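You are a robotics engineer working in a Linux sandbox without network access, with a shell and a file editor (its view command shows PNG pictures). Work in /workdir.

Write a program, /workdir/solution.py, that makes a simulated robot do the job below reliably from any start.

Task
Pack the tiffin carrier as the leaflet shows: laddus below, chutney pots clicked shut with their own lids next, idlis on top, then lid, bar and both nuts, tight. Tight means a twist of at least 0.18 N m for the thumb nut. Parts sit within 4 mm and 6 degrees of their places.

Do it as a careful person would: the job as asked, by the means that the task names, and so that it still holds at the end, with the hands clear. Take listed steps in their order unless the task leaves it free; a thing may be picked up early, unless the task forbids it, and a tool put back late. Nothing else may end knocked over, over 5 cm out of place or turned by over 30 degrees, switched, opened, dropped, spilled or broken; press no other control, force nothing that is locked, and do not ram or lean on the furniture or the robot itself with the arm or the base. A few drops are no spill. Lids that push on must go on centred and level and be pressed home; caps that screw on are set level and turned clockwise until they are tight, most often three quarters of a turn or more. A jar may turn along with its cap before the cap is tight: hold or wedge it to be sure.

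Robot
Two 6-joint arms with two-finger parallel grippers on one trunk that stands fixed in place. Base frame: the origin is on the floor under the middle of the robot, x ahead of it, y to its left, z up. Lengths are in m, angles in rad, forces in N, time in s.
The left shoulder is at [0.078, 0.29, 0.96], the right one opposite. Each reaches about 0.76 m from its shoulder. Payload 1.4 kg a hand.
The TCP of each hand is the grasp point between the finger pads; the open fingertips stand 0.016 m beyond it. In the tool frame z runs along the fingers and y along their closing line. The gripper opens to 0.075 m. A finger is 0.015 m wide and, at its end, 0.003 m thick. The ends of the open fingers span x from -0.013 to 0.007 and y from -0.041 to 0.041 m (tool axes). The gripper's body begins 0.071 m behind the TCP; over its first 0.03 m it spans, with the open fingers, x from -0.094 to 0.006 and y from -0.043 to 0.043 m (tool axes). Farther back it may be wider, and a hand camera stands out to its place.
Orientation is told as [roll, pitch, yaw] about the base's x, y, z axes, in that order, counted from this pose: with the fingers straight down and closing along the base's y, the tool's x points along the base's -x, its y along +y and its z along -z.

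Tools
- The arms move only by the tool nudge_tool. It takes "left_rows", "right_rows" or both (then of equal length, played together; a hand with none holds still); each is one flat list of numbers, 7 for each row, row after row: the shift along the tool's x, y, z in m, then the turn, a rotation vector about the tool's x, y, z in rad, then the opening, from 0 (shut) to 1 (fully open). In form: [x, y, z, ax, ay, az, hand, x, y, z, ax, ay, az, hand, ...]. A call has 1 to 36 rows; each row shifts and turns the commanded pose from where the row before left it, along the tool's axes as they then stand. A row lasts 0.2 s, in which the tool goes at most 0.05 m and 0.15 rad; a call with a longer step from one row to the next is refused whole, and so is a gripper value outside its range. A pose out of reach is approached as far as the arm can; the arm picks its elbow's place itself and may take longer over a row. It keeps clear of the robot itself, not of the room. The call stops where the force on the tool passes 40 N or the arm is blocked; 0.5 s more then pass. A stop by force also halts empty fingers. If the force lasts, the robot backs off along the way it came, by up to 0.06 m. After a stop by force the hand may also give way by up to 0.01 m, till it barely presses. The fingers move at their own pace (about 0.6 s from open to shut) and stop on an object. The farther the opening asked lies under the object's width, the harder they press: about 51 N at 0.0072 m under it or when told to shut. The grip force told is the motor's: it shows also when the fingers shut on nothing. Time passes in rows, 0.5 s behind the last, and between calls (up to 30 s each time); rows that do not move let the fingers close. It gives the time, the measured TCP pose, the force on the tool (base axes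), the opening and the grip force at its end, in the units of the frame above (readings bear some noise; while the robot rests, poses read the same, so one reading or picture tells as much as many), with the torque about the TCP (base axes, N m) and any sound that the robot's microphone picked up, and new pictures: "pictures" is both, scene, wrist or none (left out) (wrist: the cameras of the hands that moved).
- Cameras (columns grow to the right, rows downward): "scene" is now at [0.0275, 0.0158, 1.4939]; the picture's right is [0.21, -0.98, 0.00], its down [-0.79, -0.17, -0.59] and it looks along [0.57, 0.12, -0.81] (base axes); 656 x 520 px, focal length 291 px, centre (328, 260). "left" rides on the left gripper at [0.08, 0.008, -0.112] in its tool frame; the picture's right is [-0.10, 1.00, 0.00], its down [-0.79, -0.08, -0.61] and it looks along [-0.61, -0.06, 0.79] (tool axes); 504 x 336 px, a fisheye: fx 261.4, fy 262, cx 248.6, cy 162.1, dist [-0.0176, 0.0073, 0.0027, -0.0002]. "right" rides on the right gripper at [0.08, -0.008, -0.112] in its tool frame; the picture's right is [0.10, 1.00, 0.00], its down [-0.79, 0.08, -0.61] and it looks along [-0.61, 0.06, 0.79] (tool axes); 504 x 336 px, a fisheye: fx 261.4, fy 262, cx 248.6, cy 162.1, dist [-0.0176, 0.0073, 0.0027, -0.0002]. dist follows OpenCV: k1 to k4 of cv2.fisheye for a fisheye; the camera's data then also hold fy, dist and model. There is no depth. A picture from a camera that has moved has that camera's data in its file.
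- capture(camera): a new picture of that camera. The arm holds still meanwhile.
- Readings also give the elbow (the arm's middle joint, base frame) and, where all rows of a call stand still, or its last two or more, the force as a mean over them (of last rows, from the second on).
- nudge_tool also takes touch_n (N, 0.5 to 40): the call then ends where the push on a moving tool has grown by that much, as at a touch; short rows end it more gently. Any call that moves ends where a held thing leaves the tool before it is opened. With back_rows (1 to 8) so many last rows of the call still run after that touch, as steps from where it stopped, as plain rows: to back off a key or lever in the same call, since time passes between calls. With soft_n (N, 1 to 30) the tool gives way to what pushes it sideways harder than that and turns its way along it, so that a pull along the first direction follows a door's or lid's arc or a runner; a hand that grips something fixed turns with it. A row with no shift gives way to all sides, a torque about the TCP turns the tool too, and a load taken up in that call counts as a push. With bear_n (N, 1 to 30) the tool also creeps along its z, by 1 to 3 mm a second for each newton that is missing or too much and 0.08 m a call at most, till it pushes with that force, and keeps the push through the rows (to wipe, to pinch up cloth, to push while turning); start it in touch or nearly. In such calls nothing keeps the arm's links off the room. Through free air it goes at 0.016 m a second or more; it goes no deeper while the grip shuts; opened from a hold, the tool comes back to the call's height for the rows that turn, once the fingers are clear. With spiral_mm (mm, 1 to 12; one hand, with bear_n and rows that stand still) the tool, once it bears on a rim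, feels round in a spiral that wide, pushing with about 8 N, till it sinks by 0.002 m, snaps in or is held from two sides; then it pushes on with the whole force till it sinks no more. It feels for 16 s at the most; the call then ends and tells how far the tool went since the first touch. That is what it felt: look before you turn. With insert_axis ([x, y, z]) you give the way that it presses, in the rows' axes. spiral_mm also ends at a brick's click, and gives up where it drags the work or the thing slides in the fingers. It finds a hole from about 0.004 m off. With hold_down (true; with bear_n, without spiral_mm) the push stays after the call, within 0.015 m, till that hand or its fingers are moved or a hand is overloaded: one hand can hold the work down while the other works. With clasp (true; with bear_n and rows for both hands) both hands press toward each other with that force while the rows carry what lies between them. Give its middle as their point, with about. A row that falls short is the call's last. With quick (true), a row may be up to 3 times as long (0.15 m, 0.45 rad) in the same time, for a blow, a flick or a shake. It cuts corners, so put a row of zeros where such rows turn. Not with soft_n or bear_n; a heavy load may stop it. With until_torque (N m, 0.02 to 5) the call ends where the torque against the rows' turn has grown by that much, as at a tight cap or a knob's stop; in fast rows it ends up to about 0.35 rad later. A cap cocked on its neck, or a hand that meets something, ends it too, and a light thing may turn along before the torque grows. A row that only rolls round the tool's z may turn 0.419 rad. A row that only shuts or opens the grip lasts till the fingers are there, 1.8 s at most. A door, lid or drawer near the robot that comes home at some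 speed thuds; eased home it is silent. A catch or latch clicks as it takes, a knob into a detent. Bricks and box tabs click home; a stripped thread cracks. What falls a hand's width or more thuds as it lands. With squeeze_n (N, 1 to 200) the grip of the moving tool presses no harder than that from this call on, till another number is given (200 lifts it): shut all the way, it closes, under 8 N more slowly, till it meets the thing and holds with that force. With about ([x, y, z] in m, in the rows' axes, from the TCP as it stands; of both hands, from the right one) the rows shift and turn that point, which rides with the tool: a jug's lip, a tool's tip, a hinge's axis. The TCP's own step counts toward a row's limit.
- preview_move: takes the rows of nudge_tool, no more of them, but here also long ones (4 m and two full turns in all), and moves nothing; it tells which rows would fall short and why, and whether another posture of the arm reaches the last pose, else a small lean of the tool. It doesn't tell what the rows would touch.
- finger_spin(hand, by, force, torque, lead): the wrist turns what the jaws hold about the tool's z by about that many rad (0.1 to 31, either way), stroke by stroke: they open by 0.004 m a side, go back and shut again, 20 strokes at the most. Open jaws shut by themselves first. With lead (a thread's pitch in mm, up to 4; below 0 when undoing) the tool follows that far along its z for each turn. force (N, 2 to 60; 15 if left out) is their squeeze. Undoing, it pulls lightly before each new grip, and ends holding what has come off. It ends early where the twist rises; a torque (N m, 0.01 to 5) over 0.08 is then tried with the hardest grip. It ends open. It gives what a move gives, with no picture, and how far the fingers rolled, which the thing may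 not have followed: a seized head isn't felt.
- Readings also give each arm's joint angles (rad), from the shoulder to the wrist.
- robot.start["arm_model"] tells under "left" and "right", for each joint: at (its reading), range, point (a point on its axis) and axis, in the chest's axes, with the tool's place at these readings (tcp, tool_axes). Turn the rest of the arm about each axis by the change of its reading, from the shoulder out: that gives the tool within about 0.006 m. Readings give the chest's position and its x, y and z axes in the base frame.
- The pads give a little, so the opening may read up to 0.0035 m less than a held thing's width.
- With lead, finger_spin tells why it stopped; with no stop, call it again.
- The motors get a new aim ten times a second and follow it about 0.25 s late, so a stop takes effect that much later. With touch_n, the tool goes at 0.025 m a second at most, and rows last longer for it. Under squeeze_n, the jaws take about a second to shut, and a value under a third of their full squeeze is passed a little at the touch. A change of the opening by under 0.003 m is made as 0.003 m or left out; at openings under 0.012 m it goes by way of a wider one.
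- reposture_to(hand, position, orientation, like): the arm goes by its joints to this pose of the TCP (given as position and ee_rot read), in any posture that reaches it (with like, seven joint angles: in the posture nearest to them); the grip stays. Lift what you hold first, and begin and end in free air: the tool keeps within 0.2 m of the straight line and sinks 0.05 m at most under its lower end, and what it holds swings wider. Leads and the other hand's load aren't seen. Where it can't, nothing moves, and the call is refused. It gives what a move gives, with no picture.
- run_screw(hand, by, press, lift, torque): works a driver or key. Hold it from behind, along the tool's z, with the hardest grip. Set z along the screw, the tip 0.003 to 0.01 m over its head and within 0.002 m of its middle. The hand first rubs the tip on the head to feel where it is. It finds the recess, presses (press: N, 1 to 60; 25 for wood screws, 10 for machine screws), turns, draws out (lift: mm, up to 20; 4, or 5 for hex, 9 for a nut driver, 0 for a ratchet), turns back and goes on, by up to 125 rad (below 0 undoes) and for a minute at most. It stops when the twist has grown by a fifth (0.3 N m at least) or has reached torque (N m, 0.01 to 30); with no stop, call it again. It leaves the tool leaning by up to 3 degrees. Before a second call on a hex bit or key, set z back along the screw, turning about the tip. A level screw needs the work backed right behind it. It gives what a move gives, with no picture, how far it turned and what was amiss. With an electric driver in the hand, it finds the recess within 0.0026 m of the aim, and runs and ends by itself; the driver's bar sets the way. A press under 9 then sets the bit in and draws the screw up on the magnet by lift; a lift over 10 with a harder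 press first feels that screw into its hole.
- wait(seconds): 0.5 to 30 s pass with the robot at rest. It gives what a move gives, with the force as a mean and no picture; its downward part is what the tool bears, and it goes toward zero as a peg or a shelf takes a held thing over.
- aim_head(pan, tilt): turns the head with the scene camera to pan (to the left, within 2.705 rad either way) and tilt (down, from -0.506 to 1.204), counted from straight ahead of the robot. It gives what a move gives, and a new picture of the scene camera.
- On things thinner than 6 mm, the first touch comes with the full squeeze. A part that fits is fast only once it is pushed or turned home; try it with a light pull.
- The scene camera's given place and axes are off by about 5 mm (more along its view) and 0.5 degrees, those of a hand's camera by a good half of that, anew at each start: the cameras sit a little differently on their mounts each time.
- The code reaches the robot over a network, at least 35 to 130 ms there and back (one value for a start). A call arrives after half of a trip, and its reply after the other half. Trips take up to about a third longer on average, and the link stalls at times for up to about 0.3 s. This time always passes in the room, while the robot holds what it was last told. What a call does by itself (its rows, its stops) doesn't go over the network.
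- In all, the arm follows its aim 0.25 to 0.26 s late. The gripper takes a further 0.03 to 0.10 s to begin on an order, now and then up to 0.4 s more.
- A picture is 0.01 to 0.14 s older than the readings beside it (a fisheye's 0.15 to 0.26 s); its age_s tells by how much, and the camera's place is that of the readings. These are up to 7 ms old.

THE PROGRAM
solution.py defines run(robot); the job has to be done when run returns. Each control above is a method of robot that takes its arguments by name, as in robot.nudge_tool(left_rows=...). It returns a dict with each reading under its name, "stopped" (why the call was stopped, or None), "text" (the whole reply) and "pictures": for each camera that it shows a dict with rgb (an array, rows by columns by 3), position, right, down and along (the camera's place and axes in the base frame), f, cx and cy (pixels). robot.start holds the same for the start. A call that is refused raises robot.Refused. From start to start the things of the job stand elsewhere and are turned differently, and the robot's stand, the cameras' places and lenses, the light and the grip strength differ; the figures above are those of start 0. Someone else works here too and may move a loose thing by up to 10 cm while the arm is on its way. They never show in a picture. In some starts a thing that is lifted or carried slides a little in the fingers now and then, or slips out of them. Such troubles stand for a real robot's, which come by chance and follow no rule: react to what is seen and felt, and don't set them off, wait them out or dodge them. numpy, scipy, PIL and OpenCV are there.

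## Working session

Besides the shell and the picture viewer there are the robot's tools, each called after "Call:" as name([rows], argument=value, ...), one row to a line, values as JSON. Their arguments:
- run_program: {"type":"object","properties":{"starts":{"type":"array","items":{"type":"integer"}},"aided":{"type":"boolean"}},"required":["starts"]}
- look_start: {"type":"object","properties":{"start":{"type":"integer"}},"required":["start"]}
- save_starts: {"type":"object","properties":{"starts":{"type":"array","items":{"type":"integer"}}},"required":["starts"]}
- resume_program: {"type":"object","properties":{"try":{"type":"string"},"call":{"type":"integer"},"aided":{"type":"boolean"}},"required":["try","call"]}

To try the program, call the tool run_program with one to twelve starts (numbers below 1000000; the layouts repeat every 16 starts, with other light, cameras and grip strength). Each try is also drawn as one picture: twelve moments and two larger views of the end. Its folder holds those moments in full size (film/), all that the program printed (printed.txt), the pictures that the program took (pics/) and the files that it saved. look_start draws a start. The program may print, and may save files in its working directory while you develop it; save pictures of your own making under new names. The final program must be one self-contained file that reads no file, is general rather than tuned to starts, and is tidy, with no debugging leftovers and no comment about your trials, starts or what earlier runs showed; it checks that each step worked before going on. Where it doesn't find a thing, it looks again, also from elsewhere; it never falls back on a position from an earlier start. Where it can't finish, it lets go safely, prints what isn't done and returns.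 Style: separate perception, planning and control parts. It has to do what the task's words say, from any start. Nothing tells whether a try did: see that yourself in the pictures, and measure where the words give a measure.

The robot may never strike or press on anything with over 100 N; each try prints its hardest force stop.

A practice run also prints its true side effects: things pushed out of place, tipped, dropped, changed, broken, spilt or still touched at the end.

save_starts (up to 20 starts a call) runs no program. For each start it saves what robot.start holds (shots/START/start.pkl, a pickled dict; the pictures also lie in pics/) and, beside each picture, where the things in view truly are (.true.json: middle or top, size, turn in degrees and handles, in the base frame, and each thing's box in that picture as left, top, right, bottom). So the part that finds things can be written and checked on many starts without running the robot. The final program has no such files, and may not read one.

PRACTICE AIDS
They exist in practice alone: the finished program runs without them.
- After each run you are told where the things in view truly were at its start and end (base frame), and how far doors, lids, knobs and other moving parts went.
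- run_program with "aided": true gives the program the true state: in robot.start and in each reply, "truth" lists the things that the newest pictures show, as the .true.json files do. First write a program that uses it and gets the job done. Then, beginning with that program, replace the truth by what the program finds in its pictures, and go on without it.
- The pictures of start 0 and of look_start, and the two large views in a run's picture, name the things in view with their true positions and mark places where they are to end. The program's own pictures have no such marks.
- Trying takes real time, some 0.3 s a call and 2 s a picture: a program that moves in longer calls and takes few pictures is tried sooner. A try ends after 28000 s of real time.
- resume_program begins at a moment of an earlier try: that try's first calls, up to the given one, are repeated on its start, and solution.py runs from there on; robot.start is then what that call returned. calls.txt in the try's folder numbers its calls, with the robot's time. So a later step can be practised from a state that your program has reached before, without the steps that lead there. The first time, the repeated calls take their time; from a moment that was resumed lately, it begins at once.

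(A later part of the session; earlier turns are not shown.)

```bash
cd /workdir && cat src/g_control.py
```

```text
# =====================================================================================
# Control. The joints are soft and stick: long moves lead each joint by its friction,
# and the last millimetre is made with short pulses.
# =====================================================================================

STIFFNESS = np.array([80.0, 80.0, 80.0, 10.0, 10.0, 10.0])
LAG = np.array([0.0, 0.0, 0.0, 0.08, 0.08, 0.08])
ROW_TIME, MOST_ROWS, ROW_DIGITS = 0.2, 36, 4
ROW_STEP = np.array([0.046, 0.138])     # the longest shift and turn in one row
JOINT_SETS = grid(*[[0, 1]] * 6)[1:]


class Friction:
    """Learns for each joint how far its aim must lead it: a bias, and a band to either side."""

    def __init__(self, kin):
        self.kin = kin
        self.state = np.zeros((6, 2))
        self.doubt = np.tile(np.eye(2) * 0.005 ** 2, (6, 1, 1))
        self.stick = np.zeros((6, 3))       # what a pulse needs on top of that, by its direction

    def band(self, q):
        torques = np.abs(self.kin.weight_torques(q))
        return np.array([0.008, 0.005, 0.010, 0.019, 0.019, 0.015]) + torques * [0, 0.0022, 0.001, 0.004, 0.004, 0]

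    def lead(self, q, side):
        return self.state[:, 0] + side * (self.band(q) + self.state[:, 1])

    def pulse(self, q, step):
        side = np.sign(step)
        return self.lead(q, 1.1 * side) + side * self.stick[np.arange(6), side.astype(int)] + step / 0.9

    def learn_move(self, q, side, lead, travel):
        self.doubt += np.diag([(0.0003 + 0.002 * travel) ** 2, (0.0002 + 0.0015 * travel) ** 2])
        self.stick *= np.exp(-20 * travel)
        H = np.stack([np.ones(6), side], 1)
        spread = np.einsum("jab,jb->ja", self.doubt, H)
        gain = spread / ((spread * H).sum(1) + 0.002 ** 2)[:, None] * np.abs(side)[:, None]
        self.state += gain * np.clip(lead - self.lead(q, side), -0.008, 0.008)[:, None]
        self.doubt -= gain[:, :, None] * spread[:, None, :]

    def learn_pulse(self, step, moved):
        side = np.sign(step)
        short = side * (step - moved)
        short = np.where(side * moved < 0.4 * np.abs(step), np.maximum(short, 0.0025), short)
        index = np.arange(6), side.astype(int)
        self.stick[index] = np.clip(self.stick[index] + 0.55 * np.abs(side) * np.clip(short, -0.006, 0.006), -0.012, 0.014)


class Tolerance:
    """How exactly a point that rides with the hand is to be placed."""

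    def __init__(self, across, height, lean, yaw, down=-EZ):
        self.limits = np.array([across, across, height, lean, lean, yaw])
        self.weights = np.diag(1 / self.limits)
        self.weights[:2, 2] = down[:2] / across

    def along(self, down):
        """The same, for a point that will go on down at a slant."""
        return Tolerance(*self.limits[[0, 2, 3, 5]], down)

    def error(self, at, goal, point):
        shift = apply(goal, point) - apply(at, point)
        return self.weights @ np.r_[shift, turn_vector(goal[:3, :3] @ at[:3, :3].T)]

    def allows(self, at, goal, point):
        error = self.error(at, goal, point)
        return max(np.hypot(*error[:2]), *np.abs(error[2:])) < 1


class Hand:
    def __init__(self, robot, world, planner, name):
        self.robot, self.world, self.planner, self.name = robot, world, planner, name
        self.arm = world.arms[name]
        self.friction = Friction(self.arm.kin)
        self.aim = self.arm.q       # joint angles of the commanded pose
        self.rounding = np.eye(4)   # by which the commanded pose differs from that of the aim
        self.in_step = False        # whether aim is known to be what the robot was told
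        self.opening = MAX_OPENING  # as commanded
        self.squeeze = FULL_SQUEEZE
        self.reply = robot.start
        self.pinching = False       # whether the fingers are shut on something
        self.clicked = False        # whether a lid has been heard to snap shut
        self.way_out = None         # height to which the hand must rise before it goes anywhere else

    @property
    def at(self):
        return self.arm.tool()

    @property
    def width(self):
        return self.arm.opening

    @property
    def held(self):
        return next((thing for thing in self.world.things if thing.holder == self.name), None)

    # ---- calls ----

    def take_readings(self, reply, way=()):
        self.reply = reply
        self.clicked |= "snap" in reply["text"]
        for name, arm in self.world.arms.items():
            arm.read(reply, way if name == self.name else ())

    def synchronise(self):
        """Makes the commanded pose a known one: where the hand is."""
        T = self.arm.kin.tool(self.arm.q)
        c = [float(v) for v in hand_coordinates(T)]
        self.aim, self.rounding = self.arm.q, np.eye(4)
        try:
            self.take_readings(self.robot.reposture_to(hand=self.name, position=c[:3], orientation=c[3:],
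                                                       like=[float(v) for v in np.insert(self.arm.q, 2, 0.0)]))
            self.in_step = True
        except self.robot.Refused:
            self.in_step = False

    def in_rows(self, first, last):
        """Joint angles from the first to the last, with no more than a row's step from each to the next."""
        count = 1
        while True:
            between = np.linspace(first, last, count + 1)
            T = self.arm.kin.tool(between)
            excess = np.max([gap(*pair) for pair in zip(T, T[1:])] / ROW_STEP)
            if excess < 1:
                return between
            count = int(count * excess) + 1

    def send(self, aims, way=(), **options):
        """Plays joint aims, one a row. Raises a Setback if the robot stops short."""
        limits, rows, last, rounding = self.arm.kin.limits, [], self.aim, self.rounding
        for aim in np.clip(aims, limits[:, 0] + 0.003, limits[:, 1] - 0.003):
            between = self.in_rows(last, aim)
            T = self.arm.kin.tool(between)
            for before, after, passed in zip(T, T[1:], between[1:]):
                row = np.round(move_of(inverse(before @ rounding) @ after), ROW_DIGITS)
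                rounding = inverse(after) @ before @ rounding @ small_move(row)
                rows.append((row, passed, rounding))
            last = aim
        batches = np.array_split(np.arange(len(rows)), (len(rows) - 1) // MOST_ROWS + 1)
        for batch in batches:
            flat = [float(v) for i in batch for v in (*rows[i][0], self.opening / MAX_OPENING)]
            try:
                reply = self.robot.nudge_tool(**{self.name + "_rows": flat}, **options)
            except self.robot.Refused as refusal:
                self.in_step = False
                raise Setback(f"the {self.name} hand's move was refused: {refusal}")
            short = "out of reach" in reply["text"] or "commanded pose is now" in reply["text"]
            stopped = reply["stopped"] or short and "it fell short"
            self.take_readings(reply, way if batch is batches[-1] and not stopped else ())
            self.aim, self.rounding = rows[batch[-1]][1:]
            self.pinching = self.opening == 0 and self.width > 0.003
            if stopped:
                self.aim, self.in_step = self.arm.q, False
                raise Stopped(f"the {self.name} hand was stopped: {stopped}")
            if self.has_lost_load():
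                raise Setback(f"the {self.held} slipped out of the {self.name} hand")

    # ---- moves ----

    def exert(self, q, force, point):
        """Lead of the joints with which a point of the hand pushes with a force."""
        T, P, A = self.arm.kin.chain(q)
        lever = (T[..., :3, :3] @ point + T[..., :3, 3])[..., None, :] - P
        return (np.cross(lever, force) * A).sum(-1) / STIFFNESS

    def bearing_load(self, q):
        """Lead of the joints that carries what the hand holds."""
        thing = self.held
        return self.exert(q, thing.part.weight * EZ, thing.pose[:3, 3]) if thing else 0 * q

    def relaxed(self, q):
        """The aim at which no joint strains against its friction."""
        return q + self.friction.lead(q, 0) + self.bearing_load(q)

    def joint_way(self, poses):
        """The readings that take the real hand through poses."""
        arm, way, flank = self.arm, [self.arm.q], self.arm.side
        for T in poses:
            flank = arm.side_after(flank, arm.solve(T, flank) - way[-1])
            way.append(arm.solve(T, flank))
            if arm.kin.slack(way[-1]) < -0.07:
                raise Setback(f"the {self.name} hand cannot reach that far")
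        return np.array(way)

    def follow(self, poses, free=True):
        """Takes the real hand through poses, one a row; free says that it touches nothing."""
        self.follow_joints(self.joint_way(poses), free)

    def aims_along(self, way):
        """A smoothed way, the side toward which each joint moves on it, and the aims that lead along it."""
        way = np.vstack([way, way[-1], way[-1]])
        way[1:-1] = (way[:-2] + 2 * way[1:-1] + way[2:]) / 4
        steps, sides = np.diff(way, axis=0), [np.zeros(6)]
        for before, step in zip([steps[0], *steps], steps):
            turning = (before * sides[-1] > 0.003) & (step * sides[-1] < 0)
            sides.append(np.clip(sides[-1] + np.where(turning, 0, step / 0.0015), -1, 1))
        way, sides = way[1:], np.array(sides[1:])
        return way, sides, way + self.friction.lead(way, sides) + self.bearing_load(way) + LAG * steps / ROW_TIME

    def follow_joints(self, way, free=True):
        before, (way, sides, aims) = self.arm.q, self.aims_along(way)
        steps = np.diff(way, axis=0, prepend=[before])
        self.send(np.vstack([aims, aims[-1], self.relaxed(way[-1])]), way[:-4])
        steady = (np.abs(sides[-7:].sum(0)) == len(sides[-7:])) & (np.abs(steps[-8:].sum(0)) > 0.006) & free
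        self.friction.learn_move(self.arm.q, sides[-1] * steady, aims[-1] - self.bearing_load(way[-1]) - self.arm.q,
                                 min(np.linalg.norm(way[-1] - before), 1.0))

    def go(self, goal, pace=0.028):
        """Goes to a pose by a clear way."""
        self.come_out()
        opening = max(self.width, self.opening)
        way = self.planner.route(self.name, self.arm.within_reach(goal), opening)
        self.follow(self.planner.timed(self.name, way, opening, pace))

    def straight(self, goal, pace=0.012, free=True):
        way = np.array([hand_coordinates(self.at), hand_coordinates(self.arm.within_reach(goal))])
        self.follow(self.planner.timed(self.name, way, self.width, pace), free)

    def swing(self, point):
        """How a point of the hand moves with the shoulder's pitch."""
        T, P, A = self.arm.kin.chain(self.arm.q)
        return np.cross(A[1], apply(T, point) - P[1])

    def dip(self, depth, point):
        """Lowers a point of the hand by the shoulder alone, so that the other joints stay where they are."""
        steps = np.linspace(0, -depth / self.swing(point)[2], int(abs(depth) / 0.002) + 2)
        self.follow_joints(self.arm.q + steps[:, None] * np.eye(6)[1], False)

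    def before_dip(self, goal, depth, point):
        """The pose from which a dip of this depth leads to a goal."""
        _, P, A = self.arm.kin.chain(self.arm.q)
        return turned_about(goal, P[1], A[1] * depth / self.swing(point)[2])

    def spin(self, angle, point, push=0.0, **options):
        """Turns the hand about the upright through one of its points, pushing down; it stays strained."""
        start, steps = self.at, np.r_[0.3, np.ones(int(abs(angle) / 0.125)), 0.5, 0.2]
        poses = [turned_about(start, apply(start, point), EZ * angle * t) for t in np.cumsum(steps) / steps.sum()]
        way, _, aims = self.aims_along(self.joint_way(poses))
        self.send(aims + self.exert(way, -EZ * push, point), way[:-3], **options)

    def twist(self, point):
        """Clockwise torque of the motors about the upright through a point of the hand, their friction included."""
        lever = -self.at[:3, :3] @ point
        return self.reply[self.name + "_torque"][2] + np.cross(lever, self.reply[self.name + "_ft_force"])[2]

    def wind(self, point, step, count):
        """Turns clockwise about the upright through a point in small steps, and yields the twist after each."""
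        start = self.at
        way = self.joint_way([turned_about(start, apply(start, point), -EZ * step * (i + 1)) for i in range(count)])
        for q in way[1:]:
            self.send([q + self.friction.lead(q, np.clip((q - way[0]) / 0.004, -1, 1))] * 2)
            yield self.twist(point)

    def relax(self):
        if not self.in_step:
            self.synchronise()
        self.send([self.relaxed(self.arm.q)])

    def pulse(self, step):
        """Moves joints by a few mrad; those whose step is zero stay put."""
        before = self.arm.q
        aim = before + self.friction.pulse(before, step) + self.bearing_load(before)
        self.send([aim, aim, self.relaxed(before + step)])
        self.friction.learn_pulse(step, self.arm.q - before)

    def best_step(self, error, tolerance, point):
        """The pulse that leaves the least error, seeing that each joint that moves adds scatter."""
        arm = self.arm
        T, P, A = arm.kin.chain(arm.q)
        J = tolerance.weights @ np.vstack([np.cross(A, apply(T, point) - P).T, A.T])
        weights = (J ** 2).sum(0)
        Js = J * JOINT_SETS[:, None, :]
        steps = np.linalg.solve(Js.transpose(0, 2, 1) @ Js + np.diag(0.02 * weights), (error @ Js)[..., None])[..., 0]
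        costs = (((error - steps @ J.T) ** 2).sum(1) + (weights * (0.0007 ** 2 * JOINT_SETS + (0.25 * steps) ** 2)).sum(1))
        step = np.clip(steps[costs.argmin()], -0.015, 0.015)
        return step + (arm.side_after(arm.side, np.sign(step)) - arm.side) * arm.errors[ArmModel.PLAY]

    def settle(self, goal, tolerance, point=np.zeros(3), tries=12):
        """Corrects the pose till a point of the hand is within the tolerance."""
        goal, stick, stuck = self.arm.within_reach(goal), self.friction.stick.copy(), 0
        while True:
            error = tolerance.error(self.at, goal, point)
            if tolerance.allows(self.at, goal, point):
                return True
            if stuck == 2:
                self.friction.stick = stick
            if stuck == 2 or tries == 0:
                return False
            self.pulse(self.best_step(error, tolerance, point))
            left, tries = np.linalg.norm(tolerance.error(self.at, goal, point)), tries - 1
            stuck = stuck + 1 if left > max(0.8 * np.linalg.norm(error), 3) else 0

    def set_grip(self, opening, squeeze=FULL_SQUEEZE):
        if not self.in_step:
            self.synchronise()
        self.opening = float(np.clip(opening, 0.0, MAX_OPENING))
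        options = {} if squeeze == self.squeeze else {"squeeze_n": squeeze}
        self.squeeze = squeeze
        self.send([self.aim] * 2, **options)

    def look(self, tries=1):
        picture = self.world.develop(self.name, self.robot.capture(camera=self.name)["pictures"][self.name])
        self.world.observe(picture, tries)
        return picture

    # ---- holding ----

    def bringing(self, T):
        """The pose of the hand that brings what it holds to T."""
        return T @ inverse(self.held.pose)

    def has_lost_load(self):
        return bool(self.held) and self.width < 0.4 * self.held.part.width

    def grips(self, part):
        return max(part.width - 0.006, 0.4 * part.width) < self.width < part.width + 0.004

    def shut_on(self, thing, hold):
        """Shuts the fingers, which draws the thing to their middle."""
        self.set_grip(0.0, thing.part.squeeze)
        if not self.grips(thing.part):
            raise Setback(f"the {self.name} hand did not get hold of the {thing}")
        thing.home = thing.home if thing.packed else thing.pose
        thing.packed = isinstance(thing.part, Frame)
        self.world.hand_over(thing, self.name)
        thing.pose = shifted(thing.pose, -EY * (thing.pose @ hold)[1, 3])
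        self.world.loosen([thing], np.array([0.0004, 0.001, 0.0004, 0.03, 0.015, 0.03]), self.at)

    def let_go(self):
        """Opens the fingers; where they are hemmed in, a little higher up, so that they do not wedge."""
        thing = self.held
        opening = max(self.width, thing.part.width) + thing.part.release
        self.world.hand_over(thing, None)
        self.relax()
        for _ in range(4):
            self.set_grip(opening, self.squeeze)
            if self.width > opening - 0.0007:
                return
            self.set_grip(min(self.width - 0.001, opening - 0.003), self.squeeze)
            self.rise(0.004)

    def rise(self, height):
        self.straight(shifted(self.at, EZ * height))

    def come_out(self):
        """Lets go of what the fingers pinch but are not to carry, and rises from where they have reached into."""
        if not self.in_step:
            self.synchronise()
        if self.pinching and not self.held:
            self.relax()
            self.set_grip(self.width + 0.012, self.squeeze)
        if self.way_out is not None:
            self.rise(max(self.way_out - self.at[2, 3], 0.003))
            self.way_out = None

    def press(self, force, point):
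        """Pushes down with a point of the hand and eases off again."""
        q = self.arm.q
        leads = np.array([self.exert(q, -EZ * force * share, point) for share in (0.15, 0.3, 0.5, 0.7, 0.85, 1, 1, 1, 0.6, 0.3, 0)])
        self.send(self.relaxed(q) + leads)
```

```bash
cd /workdir && cat dev/harness.py; cat dev/lib.py; cat dev/ov.py
```

```text
"""Dev only: logs calls, snapshots the world at each picture, checkpoints the job for resume_program."""
import pickle, time, glob, os, traceback, builtins
import allcode
from allcode import *
np.set_printoptions(precision=1, suppress=True, linewidth=220)
STD = ('clock', 'left_', 'right_', 'chest', 'head pan', 'stops so', 'left joints allow', 'right joints allow', 'taken')
class Proxy:
    def __init__(s, robot): s._r = robot; s.start = robot.start; s.Refused = robot.Refused; s.n = 0; s.clock = robot.start['clock']; s.log = open('calls.pkl', 'wb'); s.truth = {}; s.seen = []; s.job = None
    def __reduce__(s): return (str, ('robot',))
    def __getattr__(s, name):
        def call(**kw):
            r = getattr(s._r, name)(**kw); s.n += 1; s.clock = r.get('clock', s.clock)
            if r.get('truth'): s.truth = s.seen = r['truth']
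            ex = [l for l in r['text'].split('\n') if not l.startswith(STD)]
            if ex or r.get('stopped'): say('   >>', name, r.get('stopped'), ex)
            pickle.dump((s.n, name, kw, r), s.log); s.log.flush()
            return r
        return call
R = None; VERBOSE = dict(move=True, look=True)
def say(*a): print('[%d]' % R.n, *a, file=LOG, flush=True)
def tell(*a): say(*a); print('[%d]' % R.n, *a)
def mm(v): return np.round(np.asarray(v) * 1e3, 1)
def instrument():
    snaps = open('snaps.pkl', 'wb'); moves = open('moves.pkl', 'wb')
    develop, observe = World.develop, World.observe
    def develop2(w, cam, shot):
        pickle.dump((R.n, cam, None, w), snaps); snaps.flush(); return develop(w, cam, shot)
    def observe2(w, p, tries=1):
        c0 = w.camera(p); before = {t: t.pose for t in w.things}; observe(w, p, tries); d = move_of(inverse(c0) @ w.camera(p))
        def one(t):
            g = gap(before[t], t.pose)
            return '%s%s%.0f%s' % (t.part.name[:3] + ('C' if isinstance(t.part, Cap) else ''), {'seen': ':', 'missed': '!'}[t.sight], t.share * 100, '(%.1f,%.1f)' % (g[0] * 1e3, np.degrees(g[1])) if g[0] > .0007 or t.holder else '')
        if VERBOSE['look']: say('look', p.camera[0], 'cam %.1fmm %.2fdeg' % (np.linalg.norm(d[:3]) * 1e3, np.degrees(np.linalg.norm(d[3:]))), ' '.join(one(t) for t in w.things if t.sight != 'unseen'))
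    World.develop, World.observe = develop2, observe2
    fj, pulse, settle = Hand.follow_joints, Hand.pulse, Hand.settle
    def fj2(h, way, free=True):
        q0, st = h.arm.q, h.friction.state.copy(); fj(h, way, free); k = h.arm.kin; e = h.arm.q - way[-1]; T = k.tool(way[-1]); A = k.tool(h.arm.q)
        pickle.dump((R.n, 'follow', h.name, way, h.arm.q, st, h.friction.state.copy(), str(h.held)), moves); moves.flush()
        if VERBOSE['move']: say('  move', h.name[0], len(way), mm(h.at[:3, 3]).round(), 'err', mm(A[:3, 3] - T[:3, 3]), '%.1fdeg' % np.degrees(gap(A, T)[1]), 'dq', mm(e).round(), 'bend %.2f' % (h.arm.q[2] + k.zero[2] + np.pi / 2), 'F', h.reply[h.name + '_ft_force'], 'w', mm(h.width))
    def pulse2(h, step):
        q0, st = h.arm.q, h.friction.stick.copy(); pulse(h, step)
        pickle.dump((R.n, 'pulse', h.name, q0, step, h.arm.q, st, h.friction.state.copy(), str(h.held)), moves); moves.flush()
        if VERBOSE['move']: say('     pulse', mm(step), 'got', mm(h.arm.q - q0))
    def settle2(h, goal, tol, point=np.zeros(3), tries=12):
        n = R.n; e0 = tol.error(h.at, goal, point) * tol.limits; ok = settle(h, goal, tol, point, tries)
        say('  settle', ok, R.n - n, 'pulses', mm(e0), '->', mm(tol.error(h.at, goal, point) * tol.limits)); return ok
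    allcode.print = lambda *a: (say if str(a[0]).startswith('twist') else tell)(*a)
    spin = Hand.spin
    def spin2(h, angle, point, push=0.0, **kw):
        T0 = h.at
        try: spin(h, angle, point, push, **kw)
        finally: say('  spin %.2f of %.2f' % (hand_coordinates(h.at)[5] - hand_coordinates(T0)[5], angle), 'err', mm(apply(h.at, point) - apply(T0, point)), 'twist %.2f' % h.twist(point), 'w', mm(h.width), ['%.1f' % ((t.pose[2, 3] - .74) * 1e3) for t in h.world.all(Nut) if t.packed])
    Hand.spin = spin2
    press = Hand.press
    def press2(h, force, point):
        a = apply(h.at, point); r = press(h, force, point); say('  press', force, h.clicked, 'moved', mm(apply(h.at, point) - a), h.reply[h.name + '_ft_force']); return r
    Hand.press = press2
    leave, approve, locate, dip = Handler.leave, Handler.approve, Handler.locate, Handler.dip_through
    def dip2(j, hand, goal, height, *a):
        dip(j, hand, goal, height, *a); d = (j.world.where(hand.held) - j.goal.above(height))[:3, 3]; y = hand_coordinates(hand.at)[5]
        say('  DIP', hand.held, mm([d @ heading(y), d @ heading(y + np.pi / 2), d[2]]), 'frame', j.frame.sight, '%.2f' % j.frame.share)
    Handler.dip_through = dip2
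    def leave2(j, hand, goal, *a):
        say('  LEAVE', hand.held, mm(move_of(inverse(goal.pose) @ j.world.where(hand.held)))); leave(j, hand, goal, *a)
    def approve2(j, thing, goal):
        say('  APPROVE', thing, mm(move_of(inverse(goal.pose) @ thing.pose)), '%.2f' % thing.share); approve(j, thing, goal)
    def locate2(j, hand, thing):
        say('  LOCATE', thing); locate(j, hand, thing)
    Handler.leave, Handler.approve, Handler.locate = leave2, approve2, locate2
    Hand.follow_joints, Hand.pulse, Hand.settle = fj2, pulse2, settle2
def checkpoint(job, tag):
    pickle.dump((R.n, R.clock, tag, job), open('ck_%04d.pkl' % R.n, 'wb')); say('CHECKPOINT', str(tag)[:30])
def restore(robot):
    for f in sorted(glob.glob('/workdir/runs/*/ck_*.pkl'), reverse=True):
        try: n, clock, tag, job = pickle.load(open(f, 'rb'))
        except Exception: continue
        if abs(clock - robot.start['clock']) < 0.25 and all(np.abs(a.q - np.array(robot.start[h + '_joint angles'])[JOINT_SLOTS]).max() < 0.004 for h, a in job.world.arms.items()):
            job.robot = robot
            for h in job.hands.values(): h.robot = robot; h.__dict__.setdefault('rounding', np.eye(4))
            robot.n = n; print('restored', f, tag); return job, tag
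    raise SystemExit('no checkpoint')
def main(robot, name):
    global R, LOG
    LOG = open('log.txt', 'w'); pickle.dump(robot.start, open('start.pkl', 'wb'))
    R = Proxy(robot); instrument(); t = time.time()
    import trial
    try:
        job, tag = restore(R) if robot.start['clock'] > 0 else (Packer(R), None)
        getattr(trial, name)(job, tag)
    except Exception: traceback.print_exc(file=LOG); LOG.flush(); print(traceback.format_exc()[-500:])
    print('calls', R.n, 'clock', R.clock, 'real %.0f' % (time.time() - t), 'cpu %.0f' % time.process_time())
import glob, pickle, sys, time
sys.path.insert(0,'/workdir/dev')
from allcode import *
import allcode
def stream(f):
    with open(f,'rb') as h:
        while True:
            try: yield pickle.load(h)
            except EOFError: return
def rundir(run): return sorted(glob.glob('/workdir/runs/%s*'%run))[0]
def snaps(run,want=None):
    C={n:r for n,_,_,r in stream(rundir(run)+'/calls.pkl') if r.get('pictures') and (want is None or n in want)}
    return {n:(cam,C[n]['pictures'][cam],w) for n,cam,_,w in stream(rundir(run)+'/snaps.pkl') if n in C}
def ck(run,n=''): return pickle.load(open(sorted(glob.glob(rundir(run)+'/ck_%s*.pkl'%n))[-1],'rb'))[3]
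np.set_printoptions(precision=2,suppress=True,linewidth=220)
def overlay(w,pic,sc=2,things=None,rot=True):
    im=cv2.resize((255*(np.clip(pic.rgb[...,::-1],0,255)/255.)**.75).astype(np.uint8),None,fx=sc,fy=sc,interpolation=cv2.INTER_CUBIC)
    e=cv2.resize(pic.free,None,fx=sc,fy=sc,interpolation=cv2.INTER_NEAREST); im[cv2.morphologyEx(e,cv2.MORPH_GRADIENT,np.ones((2,2),np.uint8))>0]=(255,200,0)
    for t in things or w.things:
        if t.lost or t.covered: continue
        T=w.where(t); sh=w.shown(pic,t.part,T,[t])
        if not sh.any(): continue
        T=inverse(w.camera(pic))@T; X,D,O,rows=(a[sh] for a in joined(t.part.outline(inverse(T)[:3,3])))
        at,ta,n=pic.project_edges(apply(T,X),D@T[:3,:3].T,O@T[:3,:3].T); off=pic.seek_edges(at,ta,n,rows,2.0)
        for a,o,f in zip(at,off,pic.is_free(at)):
            if f: cv2.circle(im,tuple(np.round(((a+.5)*sc-.5)*16).astype(int)),int(8+2*sc),(0,255,0) if abs(o)<.8 else (0,0,255),-1,cv2.LINE_AA,shift=4)
    return cv2.rotate(im,cv2.ROTATE_180) if rot and pic.camera!='scene' else im
def tile(a,cols,out='/workdir/dev/v.png'):
    h=max(i.shape[0] for i in a); w=max(i.shape[1] for i in a); a=[np.pad(i,((0,h-i.shape[0]),(0,w-i.shape[1]),(0,0))) for i in a]
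    while len(a)%cols: a.append(a[0]*0)
    cv2.imwrite(out,np.vstack([np.hstack(a[i:i+cols]) for i in range(0,len(a),cols)]))
# usage: ov.py scale cols run:call ...   overlay of the belief after the look
exec(open('/workdir/dev/lib.py').read())
ims=[]
for spec in sys.argv[3:]:
    run,*ns=spec.split(':'); ns=list(map(int,ns)); S=snaps(run,ns)
    for n in ns:
        cam,shot,w=S[n]; p=w.develop(cam,shot); w.observe(p,2); im=overlay(w,p,2)
        im=cv2.resize(im,(int(504*float(sys.argv[1])),int(336*float(sys.argv[1]))),interpolation=cv2.INTER_AREA); cv2.putText(im,'%s %d'%(run,n),(5,18),0,.55,(0,255,255),2); ims.append(im)
tile(ims,int(sys.argv[2]))
```

```bash
cd /workdir && sed -n 150,270p runs/027_start32/log.txt | cut -c1-230
```

```text
[133]   move r 29 [443. -35. 810.] err [1.6 2.5 0.7] 0.4deg dq [ 2.  4. -9. -2. -3.  6.] bend 1.08 F [-2.5, -0.5, -0.7] w 47.9
[134] look r cam 1.1mm 0.11deg tra:100 tra:100 fra:100(1.9,1.1) lad:100 lad:94 idl:96 gre:100 div:61 div:81(1.8,1.0)
[134]   settle True 0 pulses [-0.7 -2.1  0.  -6.   3.7  1.4] -> [-0.7 -2.1  0.  -6.   3.7  1.4]
[135]   move r 7 [440. -39. 773.] err [-1.1 -0.8 -1.5] 0.3deg dq [-0.  1.  5. -3.  0.  2.] bend 1.13 F [-1.0, -0.1, -0.4] w 47.9
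[136]      pulse [ 0.   0.  -2.2 -1.9 -4.  -2.2] got [  0.5   0.9 -16.5   1.5  -5.2  -3.7]
[137]      pulse [0.  4.1 5.  5.6 5.  2.9] got [ 1.2 10.8  5.4  6.8  6.7  0.6]
[138]      pulse [ 0.  -7.9  0.   0.   0.   0. ] got [ 1.5 -5.4 -1.4  0.5  0.1  0.6]
[138]   settle True 3 pulses [ 1.1  0.8  0.6  2.3 -3.3  1.4] -> [ 0.4 -0.4  0.7  4.4 -3.3 -2.8]
[139] look r cam 1.6mm 0.20deg tra:100 tra:95 fra:91 lad:97 lad:88 idl:80 gre:88 div:76 div!0
[141]   move r 7 [443. -38. 813.] err [1.2 0.5 1.8] 0.1deg dq [ -0.   4. -14.  12.   1.  -1.] bend 1.06 F [5.7, 2.6, -0.7] w 33.7
[142] look r cam 0.8mm 0.07deg tra:100 tra:100 lad:100 lad:95(0.5,0.1) idl:96 gre:100 div:76 div:80
[144]   move r 34 [439. 111. 833.] err [-1.1  0.4 -0.3] 0.2deg dq [ 1.  1. -0.  2. -2. -1.] bend 0.43 F [0.8, 1.4, -0.1] w 33.7
[145] look r cam 2.0mm 0.14deg tra:100 tra:90 lad:100(0.3,0.1) idl:95 idl:90 redC:100 greC:100 gre:95 bar:87 div:62 div:93(1.2,0.2) lid:59
[146]      pulse [ 2.8  0.  -2.5 -3.1 -1.1  0. ] got [ 1.9 -1.3  4.4 -3.3 -2.   0.5]
[146]   settle True 1 pulses [ -0.5   2.5   0.8 -12.9  12.    2.7] -> [  0.7   1.3   1.5 -14.6  10.7   0.1]
[147]   move r 10 [440. 110. 787.] err [-0.5 -2.  -2. ] 0.5deg dq [-1.  3.  2.  3.  2. -2.] bend 0.45 F [-1.4, -1.7, -1.3] w 33.7
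[148] look r cam 0.8mm 0.04deg tra:100 idl:79 idl:80 redC:98 gre:82 bar:67 div:59 div:87 lid:51
[149]      pulse [ 0.   0.  -3.4 -4.4 -4.8  9. ] got [-0.5 -4.8  8.8 -7.9 -8.4  4.6]
[150]      pulse [ 0.   0.  -2.5 -4.5  0.  -4.6] got [ -0.3   1.9  -3.4 -11.8   0.9  -3.7]
[151]      pulse [ 0.   0.   0.   5.9 -2.6 -6.8] got [ 0.5 -1.9  3.8 -1.7 -3.2 -5.8]
[152]      pulse [  0.    0.    0.    3.6   0.  -10.7] got [-0.2  4.7 -7.9  6.1  0.2 -7.5]
[152]   settle True 4 pulses [ 0.7  2.8  1.   9.6 -5.3  0.6] -> [ -0.7  -0.7   0.7  -1.6  -2.6 -13.7]
[153]   move r 3 [441. 113. 781.] err [ 1.   0.1 -1.1] 0.4deg dq [  0.  -0.   6. -11.   4.  -4.] bend 0.47 F [-1.8, -3.5, -0.3] w 33.7
[154]      pulse [ 0.  -2.7  0.   5.5 -4.3  0. ] got [ 0.  -5.6  8.1  2.8 -1.1 -0.5]
[155]      pulse [ 0.   0.  -2.6  0.  -1.9  6.8] got [ 0.2  0.5 -1.2 -0.2 -0.2  4.5]
[155]   settle True 2 pulses [-1.2 -0.1  1.   1.1  6.4 -2.2] -> [0.2 0.6 0.6 1.6 2.6 0.6]
[155]   LEAVE laddu [ 0.7 -0.   0.4  2.9 -1.  -0.6]
[158]   move r 11 [439. 112. 835.] err [-0.3  0.5  2.7] 0.2deg dq [ 0. -5. -1.  3. -2.  0.] bend 0.42 F [0.8, 1.8, -0.7] w 38.8
[159] look r cam 0.3mm 0.10deg tra:100 tra:97 lad:72(1.4,0.1) idl:94 idl:93 redC:98 greC:100 gre:93 nut:67 bar:90 div:62 div:91(0.8,0.1) lid!33
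[159]   APPROVE laddu [ 0.7  0.5  1.2  0.   0.  -0. ] 0.72
[159] CHECKPOINT 6
[159] TRUE frame [413. 110.] -42.0| tin(-1,1,z9,y0) laddu(25,23,z13,t5)
[159] STEP 7 laddu 2
[160]   move r 29 [ 438. -109.  808.] err [1.9 0.7 0. ] 0.2deg dq [  1.   6. -12.   4.   2.   1.] bend 1.10 F [1.1, 0.6, -1.2] w 47.6
[161] look r cam 0.6mm 0.11deg tra:94 fra:92 lad:88 idl:90 idl:90 redC:100 gre:98 lad:100 div:52
[161]   settle True 0 pulses [-0.7 -0.6  0.   0.8  3.7 -4.3] -> [-0.7 -0.6  0.   0.8  3.7 -4.3]
[162]   move r 7 [ 436. -110.  772.] err [-0.4 -0.3 -1.8] 0.3deg dq [-2.  5. -0. -1. -4. -1.] bend 1.14 F [0.7, -0.3, -0.2] w 47.6
[162]   settle True 0 pulses [ 0.4  0.4  0.9 -2.8 -4.7  1.7] -> [ 0.4  0.4  0.9 -2.8 -4.7  1.7]
[163] look r cam 0.9mm 0.06deg fra:62 lad:91 idl:80 idl:77 redC:100 gre:93 lad:75 idl:100 div:72
[165]   move r 7 [ 439. -109.  810.] err [2.7 0.8 0.4] 0.5deg dq [-0.  2. -7. -4.  0.  0.] bend 1.09 F [2.8, 0.7, -0.7] w 33.3
[166] look r cam 0.6mm 0.01deg tra:97 fra:96 lad:90(0.6,0.2) idl:90 idl:93 redC:100 gre:98 lad:100 div:60
[167]   move r 28 [412. 136. 833.] err [-1.5 -1.3 -0.7] 0.2deg dq [  0. -11.  24. -10.  -0.  -0.] bend 0.45 F [-1.1, -2.5, -1.1] w 33.3
[168] look r cam 2.6mm 0.18deg tra:100 lad:100(0.3,0.1) lad:91(0.9,0.0) div:61 div:97
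[169]      pulse [  0.    2.6  -7.6 -13.1  -3.3  -1.2] got [  0.2   2.   -1.9 -14.   -2.1  -0.3]
[169]   settle True 1 pulses [ 3.   3.7  1.5 -9.1  9.2  2.4] -> [  0.7   0.7   1.  -20.3  17.9   1.1]
[170]   move r 10 [415. 137. 787.] err [ 0.3 -0.9 -2.1] 0.3deg dq [-0. -0.  7. -6.  5.  0.] bend 0.43 F [-5.8, -4.8, -1.4] w 33.3
[171] look r cam 0.5mm 0.10deg tra:95 lad:59(1.3,1.0) div:63 div:53(1.0,1.2)
[172]      pulse [ 0.   0.   0.  -2.9 -9.   0. ] got [ -0.4 -10.5  20.2 -11.6  -9.3   1. ]
[173]      pulse [  0.    0.    0.   -3.7  -3.  -14.8] got [ -0.3   1.4  -1.8  -0.    0.7 -10.2]
[174]      pulse [ 0.   0.   0.  -2.4 -4.5 -5.6] got [ 0.6 -6.  10.7 -4.9 -2.7 -6. ]
[175]      pulse [ 0.   1.5  0.  -5.5 -1.2 -1.4] got [  0.1   7.5 -13.8  -0.1  -1.3  -0.8]
[176]      pulse [0.  0.  1.9 3.4 0.  0. ] got [-0.4  2.5 -5.3  9.1  1.3  0.6]
[176]   settle True 5 pulses [-0.8  1.5  0.4  6.8  7.1 21.9] -> [-0.4 -0.  -0.4 -4.9 11.   5.7]
[177]   move r 3 [414. 139. 781.] err [-0.8  0.2 -0.8] 0.1deg dq [  1.  -5.  14. -10.   1.   2.] bend 0.45 F [2.5, 1.7, -1.2] w 33.3
[177]   settle True 0 pulses [ 0.6 -0.2  0.8 -7.9  6.7  0.9] -> [ 0.6 -0.2  0.8 -7.9  6.7  0.9]
[177]   LEAVE laddu [-0.7  0.1  0.2  9.1 -5.  -0.9]
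[180]   move r 11 [412. 137. 832.] err [-1.  -1.2  0. ] 0.1deg dq [ -1. -12.  24. -10.  -1.   1.] bend 0.42 F [-2.5, -2.9, -1.1] w 38.4
[181] look r cam 1.1mm 0.23deg tra:95 lad:72(1.6,0.5) lad:96(1.1,0.5) div:50 div:92
[181]   APPROVE laddu [ 0.5 -0.2  1.4 -0.  -0.  -0. ] 0.72
[181] CHECKPOINT 7
[181] TRUE frame [413. 110.] -42.0| tin(-1,1,z9,y0) laddu(25,23,z13,t5) laddu(-23,25,z15,t1)
[181] STEP 8 laddu 3
[183]   move r 34 [ 424. -175.  810.] err [ 0.3 -1.7 -0.9] 0.5deg dq [-1.  4. -2.  2.  8. -1.] bend 1.39 F [0.7, -0.7, -0.5] w 47.3
[184] look r cam 0.5mm 0.08deg tra:88 idl:90 greC:100 nut:81 lad:100 lad:100 idl:93 bar:76 idl:90
[184]   settle True 0 pulses [-0.6  2.4  0.   7.9 -2.   0.2] -> [-0.6  2.4  0.   7.9 -2.   0.2]
[185]   move r 7 [ 423. -173.  776.] err [-0.6 -0.4 -1. ] 0.4deg dq [ 1.  4. -1.  2.  4. -1.] bend 1.43 F [0.3, 0.4, -0.4] w 47.3
[185]   settle True 0 pulses [ 0.6  0.3  0.1  5.  -3.  -2. ] -> [ 0.6  0.3  0.1  5.  -3.  -2. ]
[186] look r cam 0.3mm 0.09deg tra:100 idl:83 redC:100 greC:100 lad:97 lad:100 idl:93 idl:88
[188]   move r 7 [ 423. -174.  807.] err [-0.7 -0.6 -1.9] 0.6deg dq [-0.  9. -5.  6.  2.  0.] bend 1.39 F [4.5, 2.4, -0.4] w 32.6
[189] look r cam 0.7mm 0.18deg tra:93 idl:85 idl:93 greC:97 red:79 gre:76 lad:100(0.4,0.2) lad:100 idl:94 bar:79 idl:97
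[190]   move r 26 [411.  75. 834.] err [-4.1 -1.3 -0.9] 0.8deg dq [ 3. -6. 14.  5. -3. -2.] bend 0.42 F [-6.9, -7.3, -2.2] w 32.6
[191] look r cam 1.4mm 0.11deg tra:100 fra:72 lad:87 lad:81(0.2,0.1) div:82
[192]      pulse [ -4.7   0.   -6.1 -16.4   2.7   0. ] got [ -4.3  -0.5 -10.5 -13.6   2.2   0.4]
[192]   settle True 1 pulses [  5.5   2.4   1.2  10.  -10.4  -6.1] -> [-0.1 -0.6 -2.2 -5.9  6.  -2.3]
[193]   move r 10 [415.  77. 788.] err [-0.6 -0.5 -2.6] 0.2deg dq [ 0.  4.  2. -2.  0.  0.] bend 0.53 F [-3.4, -3.2, -0.8] w 32.6
[194] look r cam 0.5mm 0.10deg fra:95(2.2,0.1) lad:56(1.9,0.1) div:74(1.8,0.1)
[195]      pulse [ 0.  -2.6  0.   0.  -5.5 15. ] got [-0.3 -7.6  8.8 -4.5 -2.6 15.7]
[196]      pulse [ 0.   0.   0.   0.  -5.3  0. ] got [ 0.6  0.9 -1.7  0.7 -2.6 -0.2]
[196]   settle True 2 pulses [-1.6  1.3  1.3  4.4 -1.5  2.6] -> [-0.2  0.3 -0.  -3.3 -5.6 16.5]
[197]   move r 3 [415.  78. 784.] err [ 0.9 -0.   0.4] 0.2deg dq [-0.  4. -8.  4.  4.  2.] bend 0.55 F [-5.1, -5.2, -0.6] w 32.6
[197]   settle True 0 pulses [-0.9  0.1 -0.4  2.   2.7  2.6] -> [-0.9  0.1 -0.4  2.   2.7  2.6]
[197]   LEAVE laddu [ 0.1 -0.9  1.4 -3.   1.5 -2.5]
[200]   move r 11 [415.  79. 837.] err [0.5 0.7 2.8] 0.4deg dq [-0. -7.  2. -2. -0.  1.] bend 0.45 F [-2.5, -2.3, -0.4] w 37.7
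[201] look r cam 0.4mm 0.11deg fra:88 lad:74 lad:70 lad:79(2.6,0.1) div:88
[201]   APPROVE laddu [ 1.5 -0.8  1.  -0.  -0.  -0. ] 0.79
[201] CHECKPOINT 8
[201] TRUE frame [413. 110.] -42.0| tin(-1,1,z9,y0) laddu(25,23,z13,t5) laddu(-23,25,z15,t1) laddu(23,-21,z15,t1)
[201] STEP 9 laddu 4
[202]   move r 21 [ 420. -249.  809.] err [-0.6  0.4 -1.6] 0.3deg dq [ 2.  6. -2.  2.  1.  1.] bend 1.44 F [-3.2, -0.1, -0.1] w 47.6
[203] look r cam 0.7mm 0.10deg tra:85 idl:90 idl:87 greC:85 red:95 nut:85 nut:78 lad:100 idl:92 bar:97 idl:90
[203]   settle True 0 pulses [ 0.4 -1.   0.  -0.1 -5.5 -0.7] -> [ 0.4 -1.   0.  -0.1 -5.5 -0.7]
[204]   move r 7 [ 420. -250.  776.] err [-0.4 -0.4 -0.3] 0.2deg dq [-1.  1. -0.  1. -1.  1.] bend 1.48 F [-3.4, 0.1, -0.4] w 47.6
[204]   settle True 0 pulses [ 0.4  0.4 -0.6 -0.6 -2.6  2.1] -> [ 0.4  0.4 -0.6 -0.6 -2.6  2.1]
[205] look r cam 0.4mm 0.05deg tra:85 idl:63 greC:90 red:95 nut:81 nut:73 lad:100 idl:92 bar:97 idl:90
[207]   move r 7 [ 423. -251.  809.] err [ 2.1 -0.3 -0.1] 0.1deg dq [ -2.   7. -11.   4.  -0.   0.] bend 1.43 F [2.1, 0.2, -1.5] w 32.6
[208] look r cam 0.5mm 0.09deg tra:77 idl:84 idl:90 greC:80 red:93 nut:83 nut:85 lad:100(0.5,0.2) bar:98 idl:100
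[209]   move r 29 [379. 108. 837.] err [ 0.7 -0.8  0.4] 0.1deg dq [-2. -4.  7. -4. -1. -4.] bend 0.44 F [-5.6, -7.6, -2.4] w 32.6
[210] look r cam 1.1mm 0.17deg tra:100 tra:96 fra:76(1.5,0.5) idl:89 idl:93 redC:100 gre:95 lad:78(1.8,0.6) lad:90(0.2,0.1) bar:84 div:85(1.6,0.7) lid:54(1.0,0.8)
[210]   settle True 0 pulses [ 0.5  1.3 -0.5 -6.4 -3.5 -9.7] -> [ 0.5  1.3 -0.5 -6.4 -3.5 -9.7]
[211]   move r 10 [377. 106. 787.] err [-1.6 -1.9 -5.1] 0.6deg dq [-0.  3. 15. -8. -0.  4.] bend 0.56 F [0.7, 1.7, -0.5] w 32.6
[212] look r cam 0.7mm 0.11deg tra:98 tra:96 fra:92 lad:76 idl:90 redC:100 gre:95 bar:87 div:78 lid:56
[213]      pulse [ 0.  -6.4 -4.9  3.4 -5.5  0. ] got [-0.3 -5.8 -9.7  6.7 -2.5  0. ]
[213]   settle True 1 pulses [  0.6   2.2   4.4   5.6 -10.2   6.8] -> [-0.7  0.1 -1.  -2.8 -5.3  6.5]
[214]   move r 4 [378. 108. 785.] err [-0.1  0.2 -0.1] 0.1deg dq [ 1.  4. -8.  6.  2.  1.] bend 0.57 F [1.0, -1.0, 0.4] w 32.6
[214]   settle True 0 pulses [ 0.2 -0.2  0.2  2.6 -0.3  0.2] -> [ 0.2 -0.2  0.2  2.6 -0.3  0.2]
[214]   LEAVE laddu [-0.2  0.   0.8 -2.1 -1.5 -0.2]
[217]   move r 11 [379. 108. 835.] err [-0.1 -0.3 -2.8] 0.1deg dq [ -1.  -5.  20. -16.  -0.   1.] bend 0.42 F [0.6, -1.4, -1.7] w 37.7
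[218] look r cam 0.6mm 0.08deg tra:100 tra:96 fra:74 lad:71(0.7,0.3) lad:88 idl:90 idl:93 redC:100 gre:95 lad:79 lad:100(1.1,0.0) bar:80 div:84
[218]   APPROVE laddu [-0.2  0.8  0.9 -0.  -0.  -0. ] 1.00
[218] CHECKPOINT 9
[218] TRUE frame [413. 110.] -42.0| tin(-1,1,z9,y0) laddu(25,23,z13,t5) laddu(-23,25,z15,t1) laddu(23,-21,z15,t1) laddu(-24,-21,z15,t1)
[218] STEP 10 the pot tin
[219]   move r 26 [ 209. -302. 1001.] err [-0.4 -1.4  1.1] 0.2deg dq [-5. -1. -3.  4.  3. -4.] bend 1.71 F [-1.0, 0.7, -1.5] w 37.7
[220]   move l 24 [596. 510. 818.] err [-0.8 -1.9 -1.7] 0.3deg dq [ 2. -0.  6. -0. -1.  1.] bend 0.57 F [6.4, 3.0, 0.1] w 25.5
[221] look l cam 1.4mm 0.10deg tra:100 div:80 pot:80
[222]      pulse [-4.5  2.9 -4.2 -6.5  3.3 -2.1] got [ -4.5   9.1 -13.6  -1.1   3.   -4.9]
[222]   settle True 1 pulses [ 1.2  3.3  0.   4.  -6.1  1.8] -> [-0.3 -0.1  0.7 -2.5 -0.8  1.5]
[223]   move l 7 [597. 512. 784.] err [ 0.3 -0.7 -1.4] 0.3deg dq [ 0.  2.  2. -5. -2.  5.] bend 0.62 F [-2.7, -0.7, -1.3] w 25.5
[223]   settle True 0 pulses [-0.3  0.7  0.4  4.3  0.6 -2.6] -> [-0.3  0.7  0.4  4.3  0.6 -2.6]
[224] look l cam 0.8mm 0.11deg div:87 pot:74
[226]   move l 7 [596. 512. 817.] err [-0.7 -0.9 -1. ] 0.4deg dq [ 1.  4. -5.  8. -0.  1.] bend 0.55 F [9.6, 5.5, -0.8] w 3.4
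```

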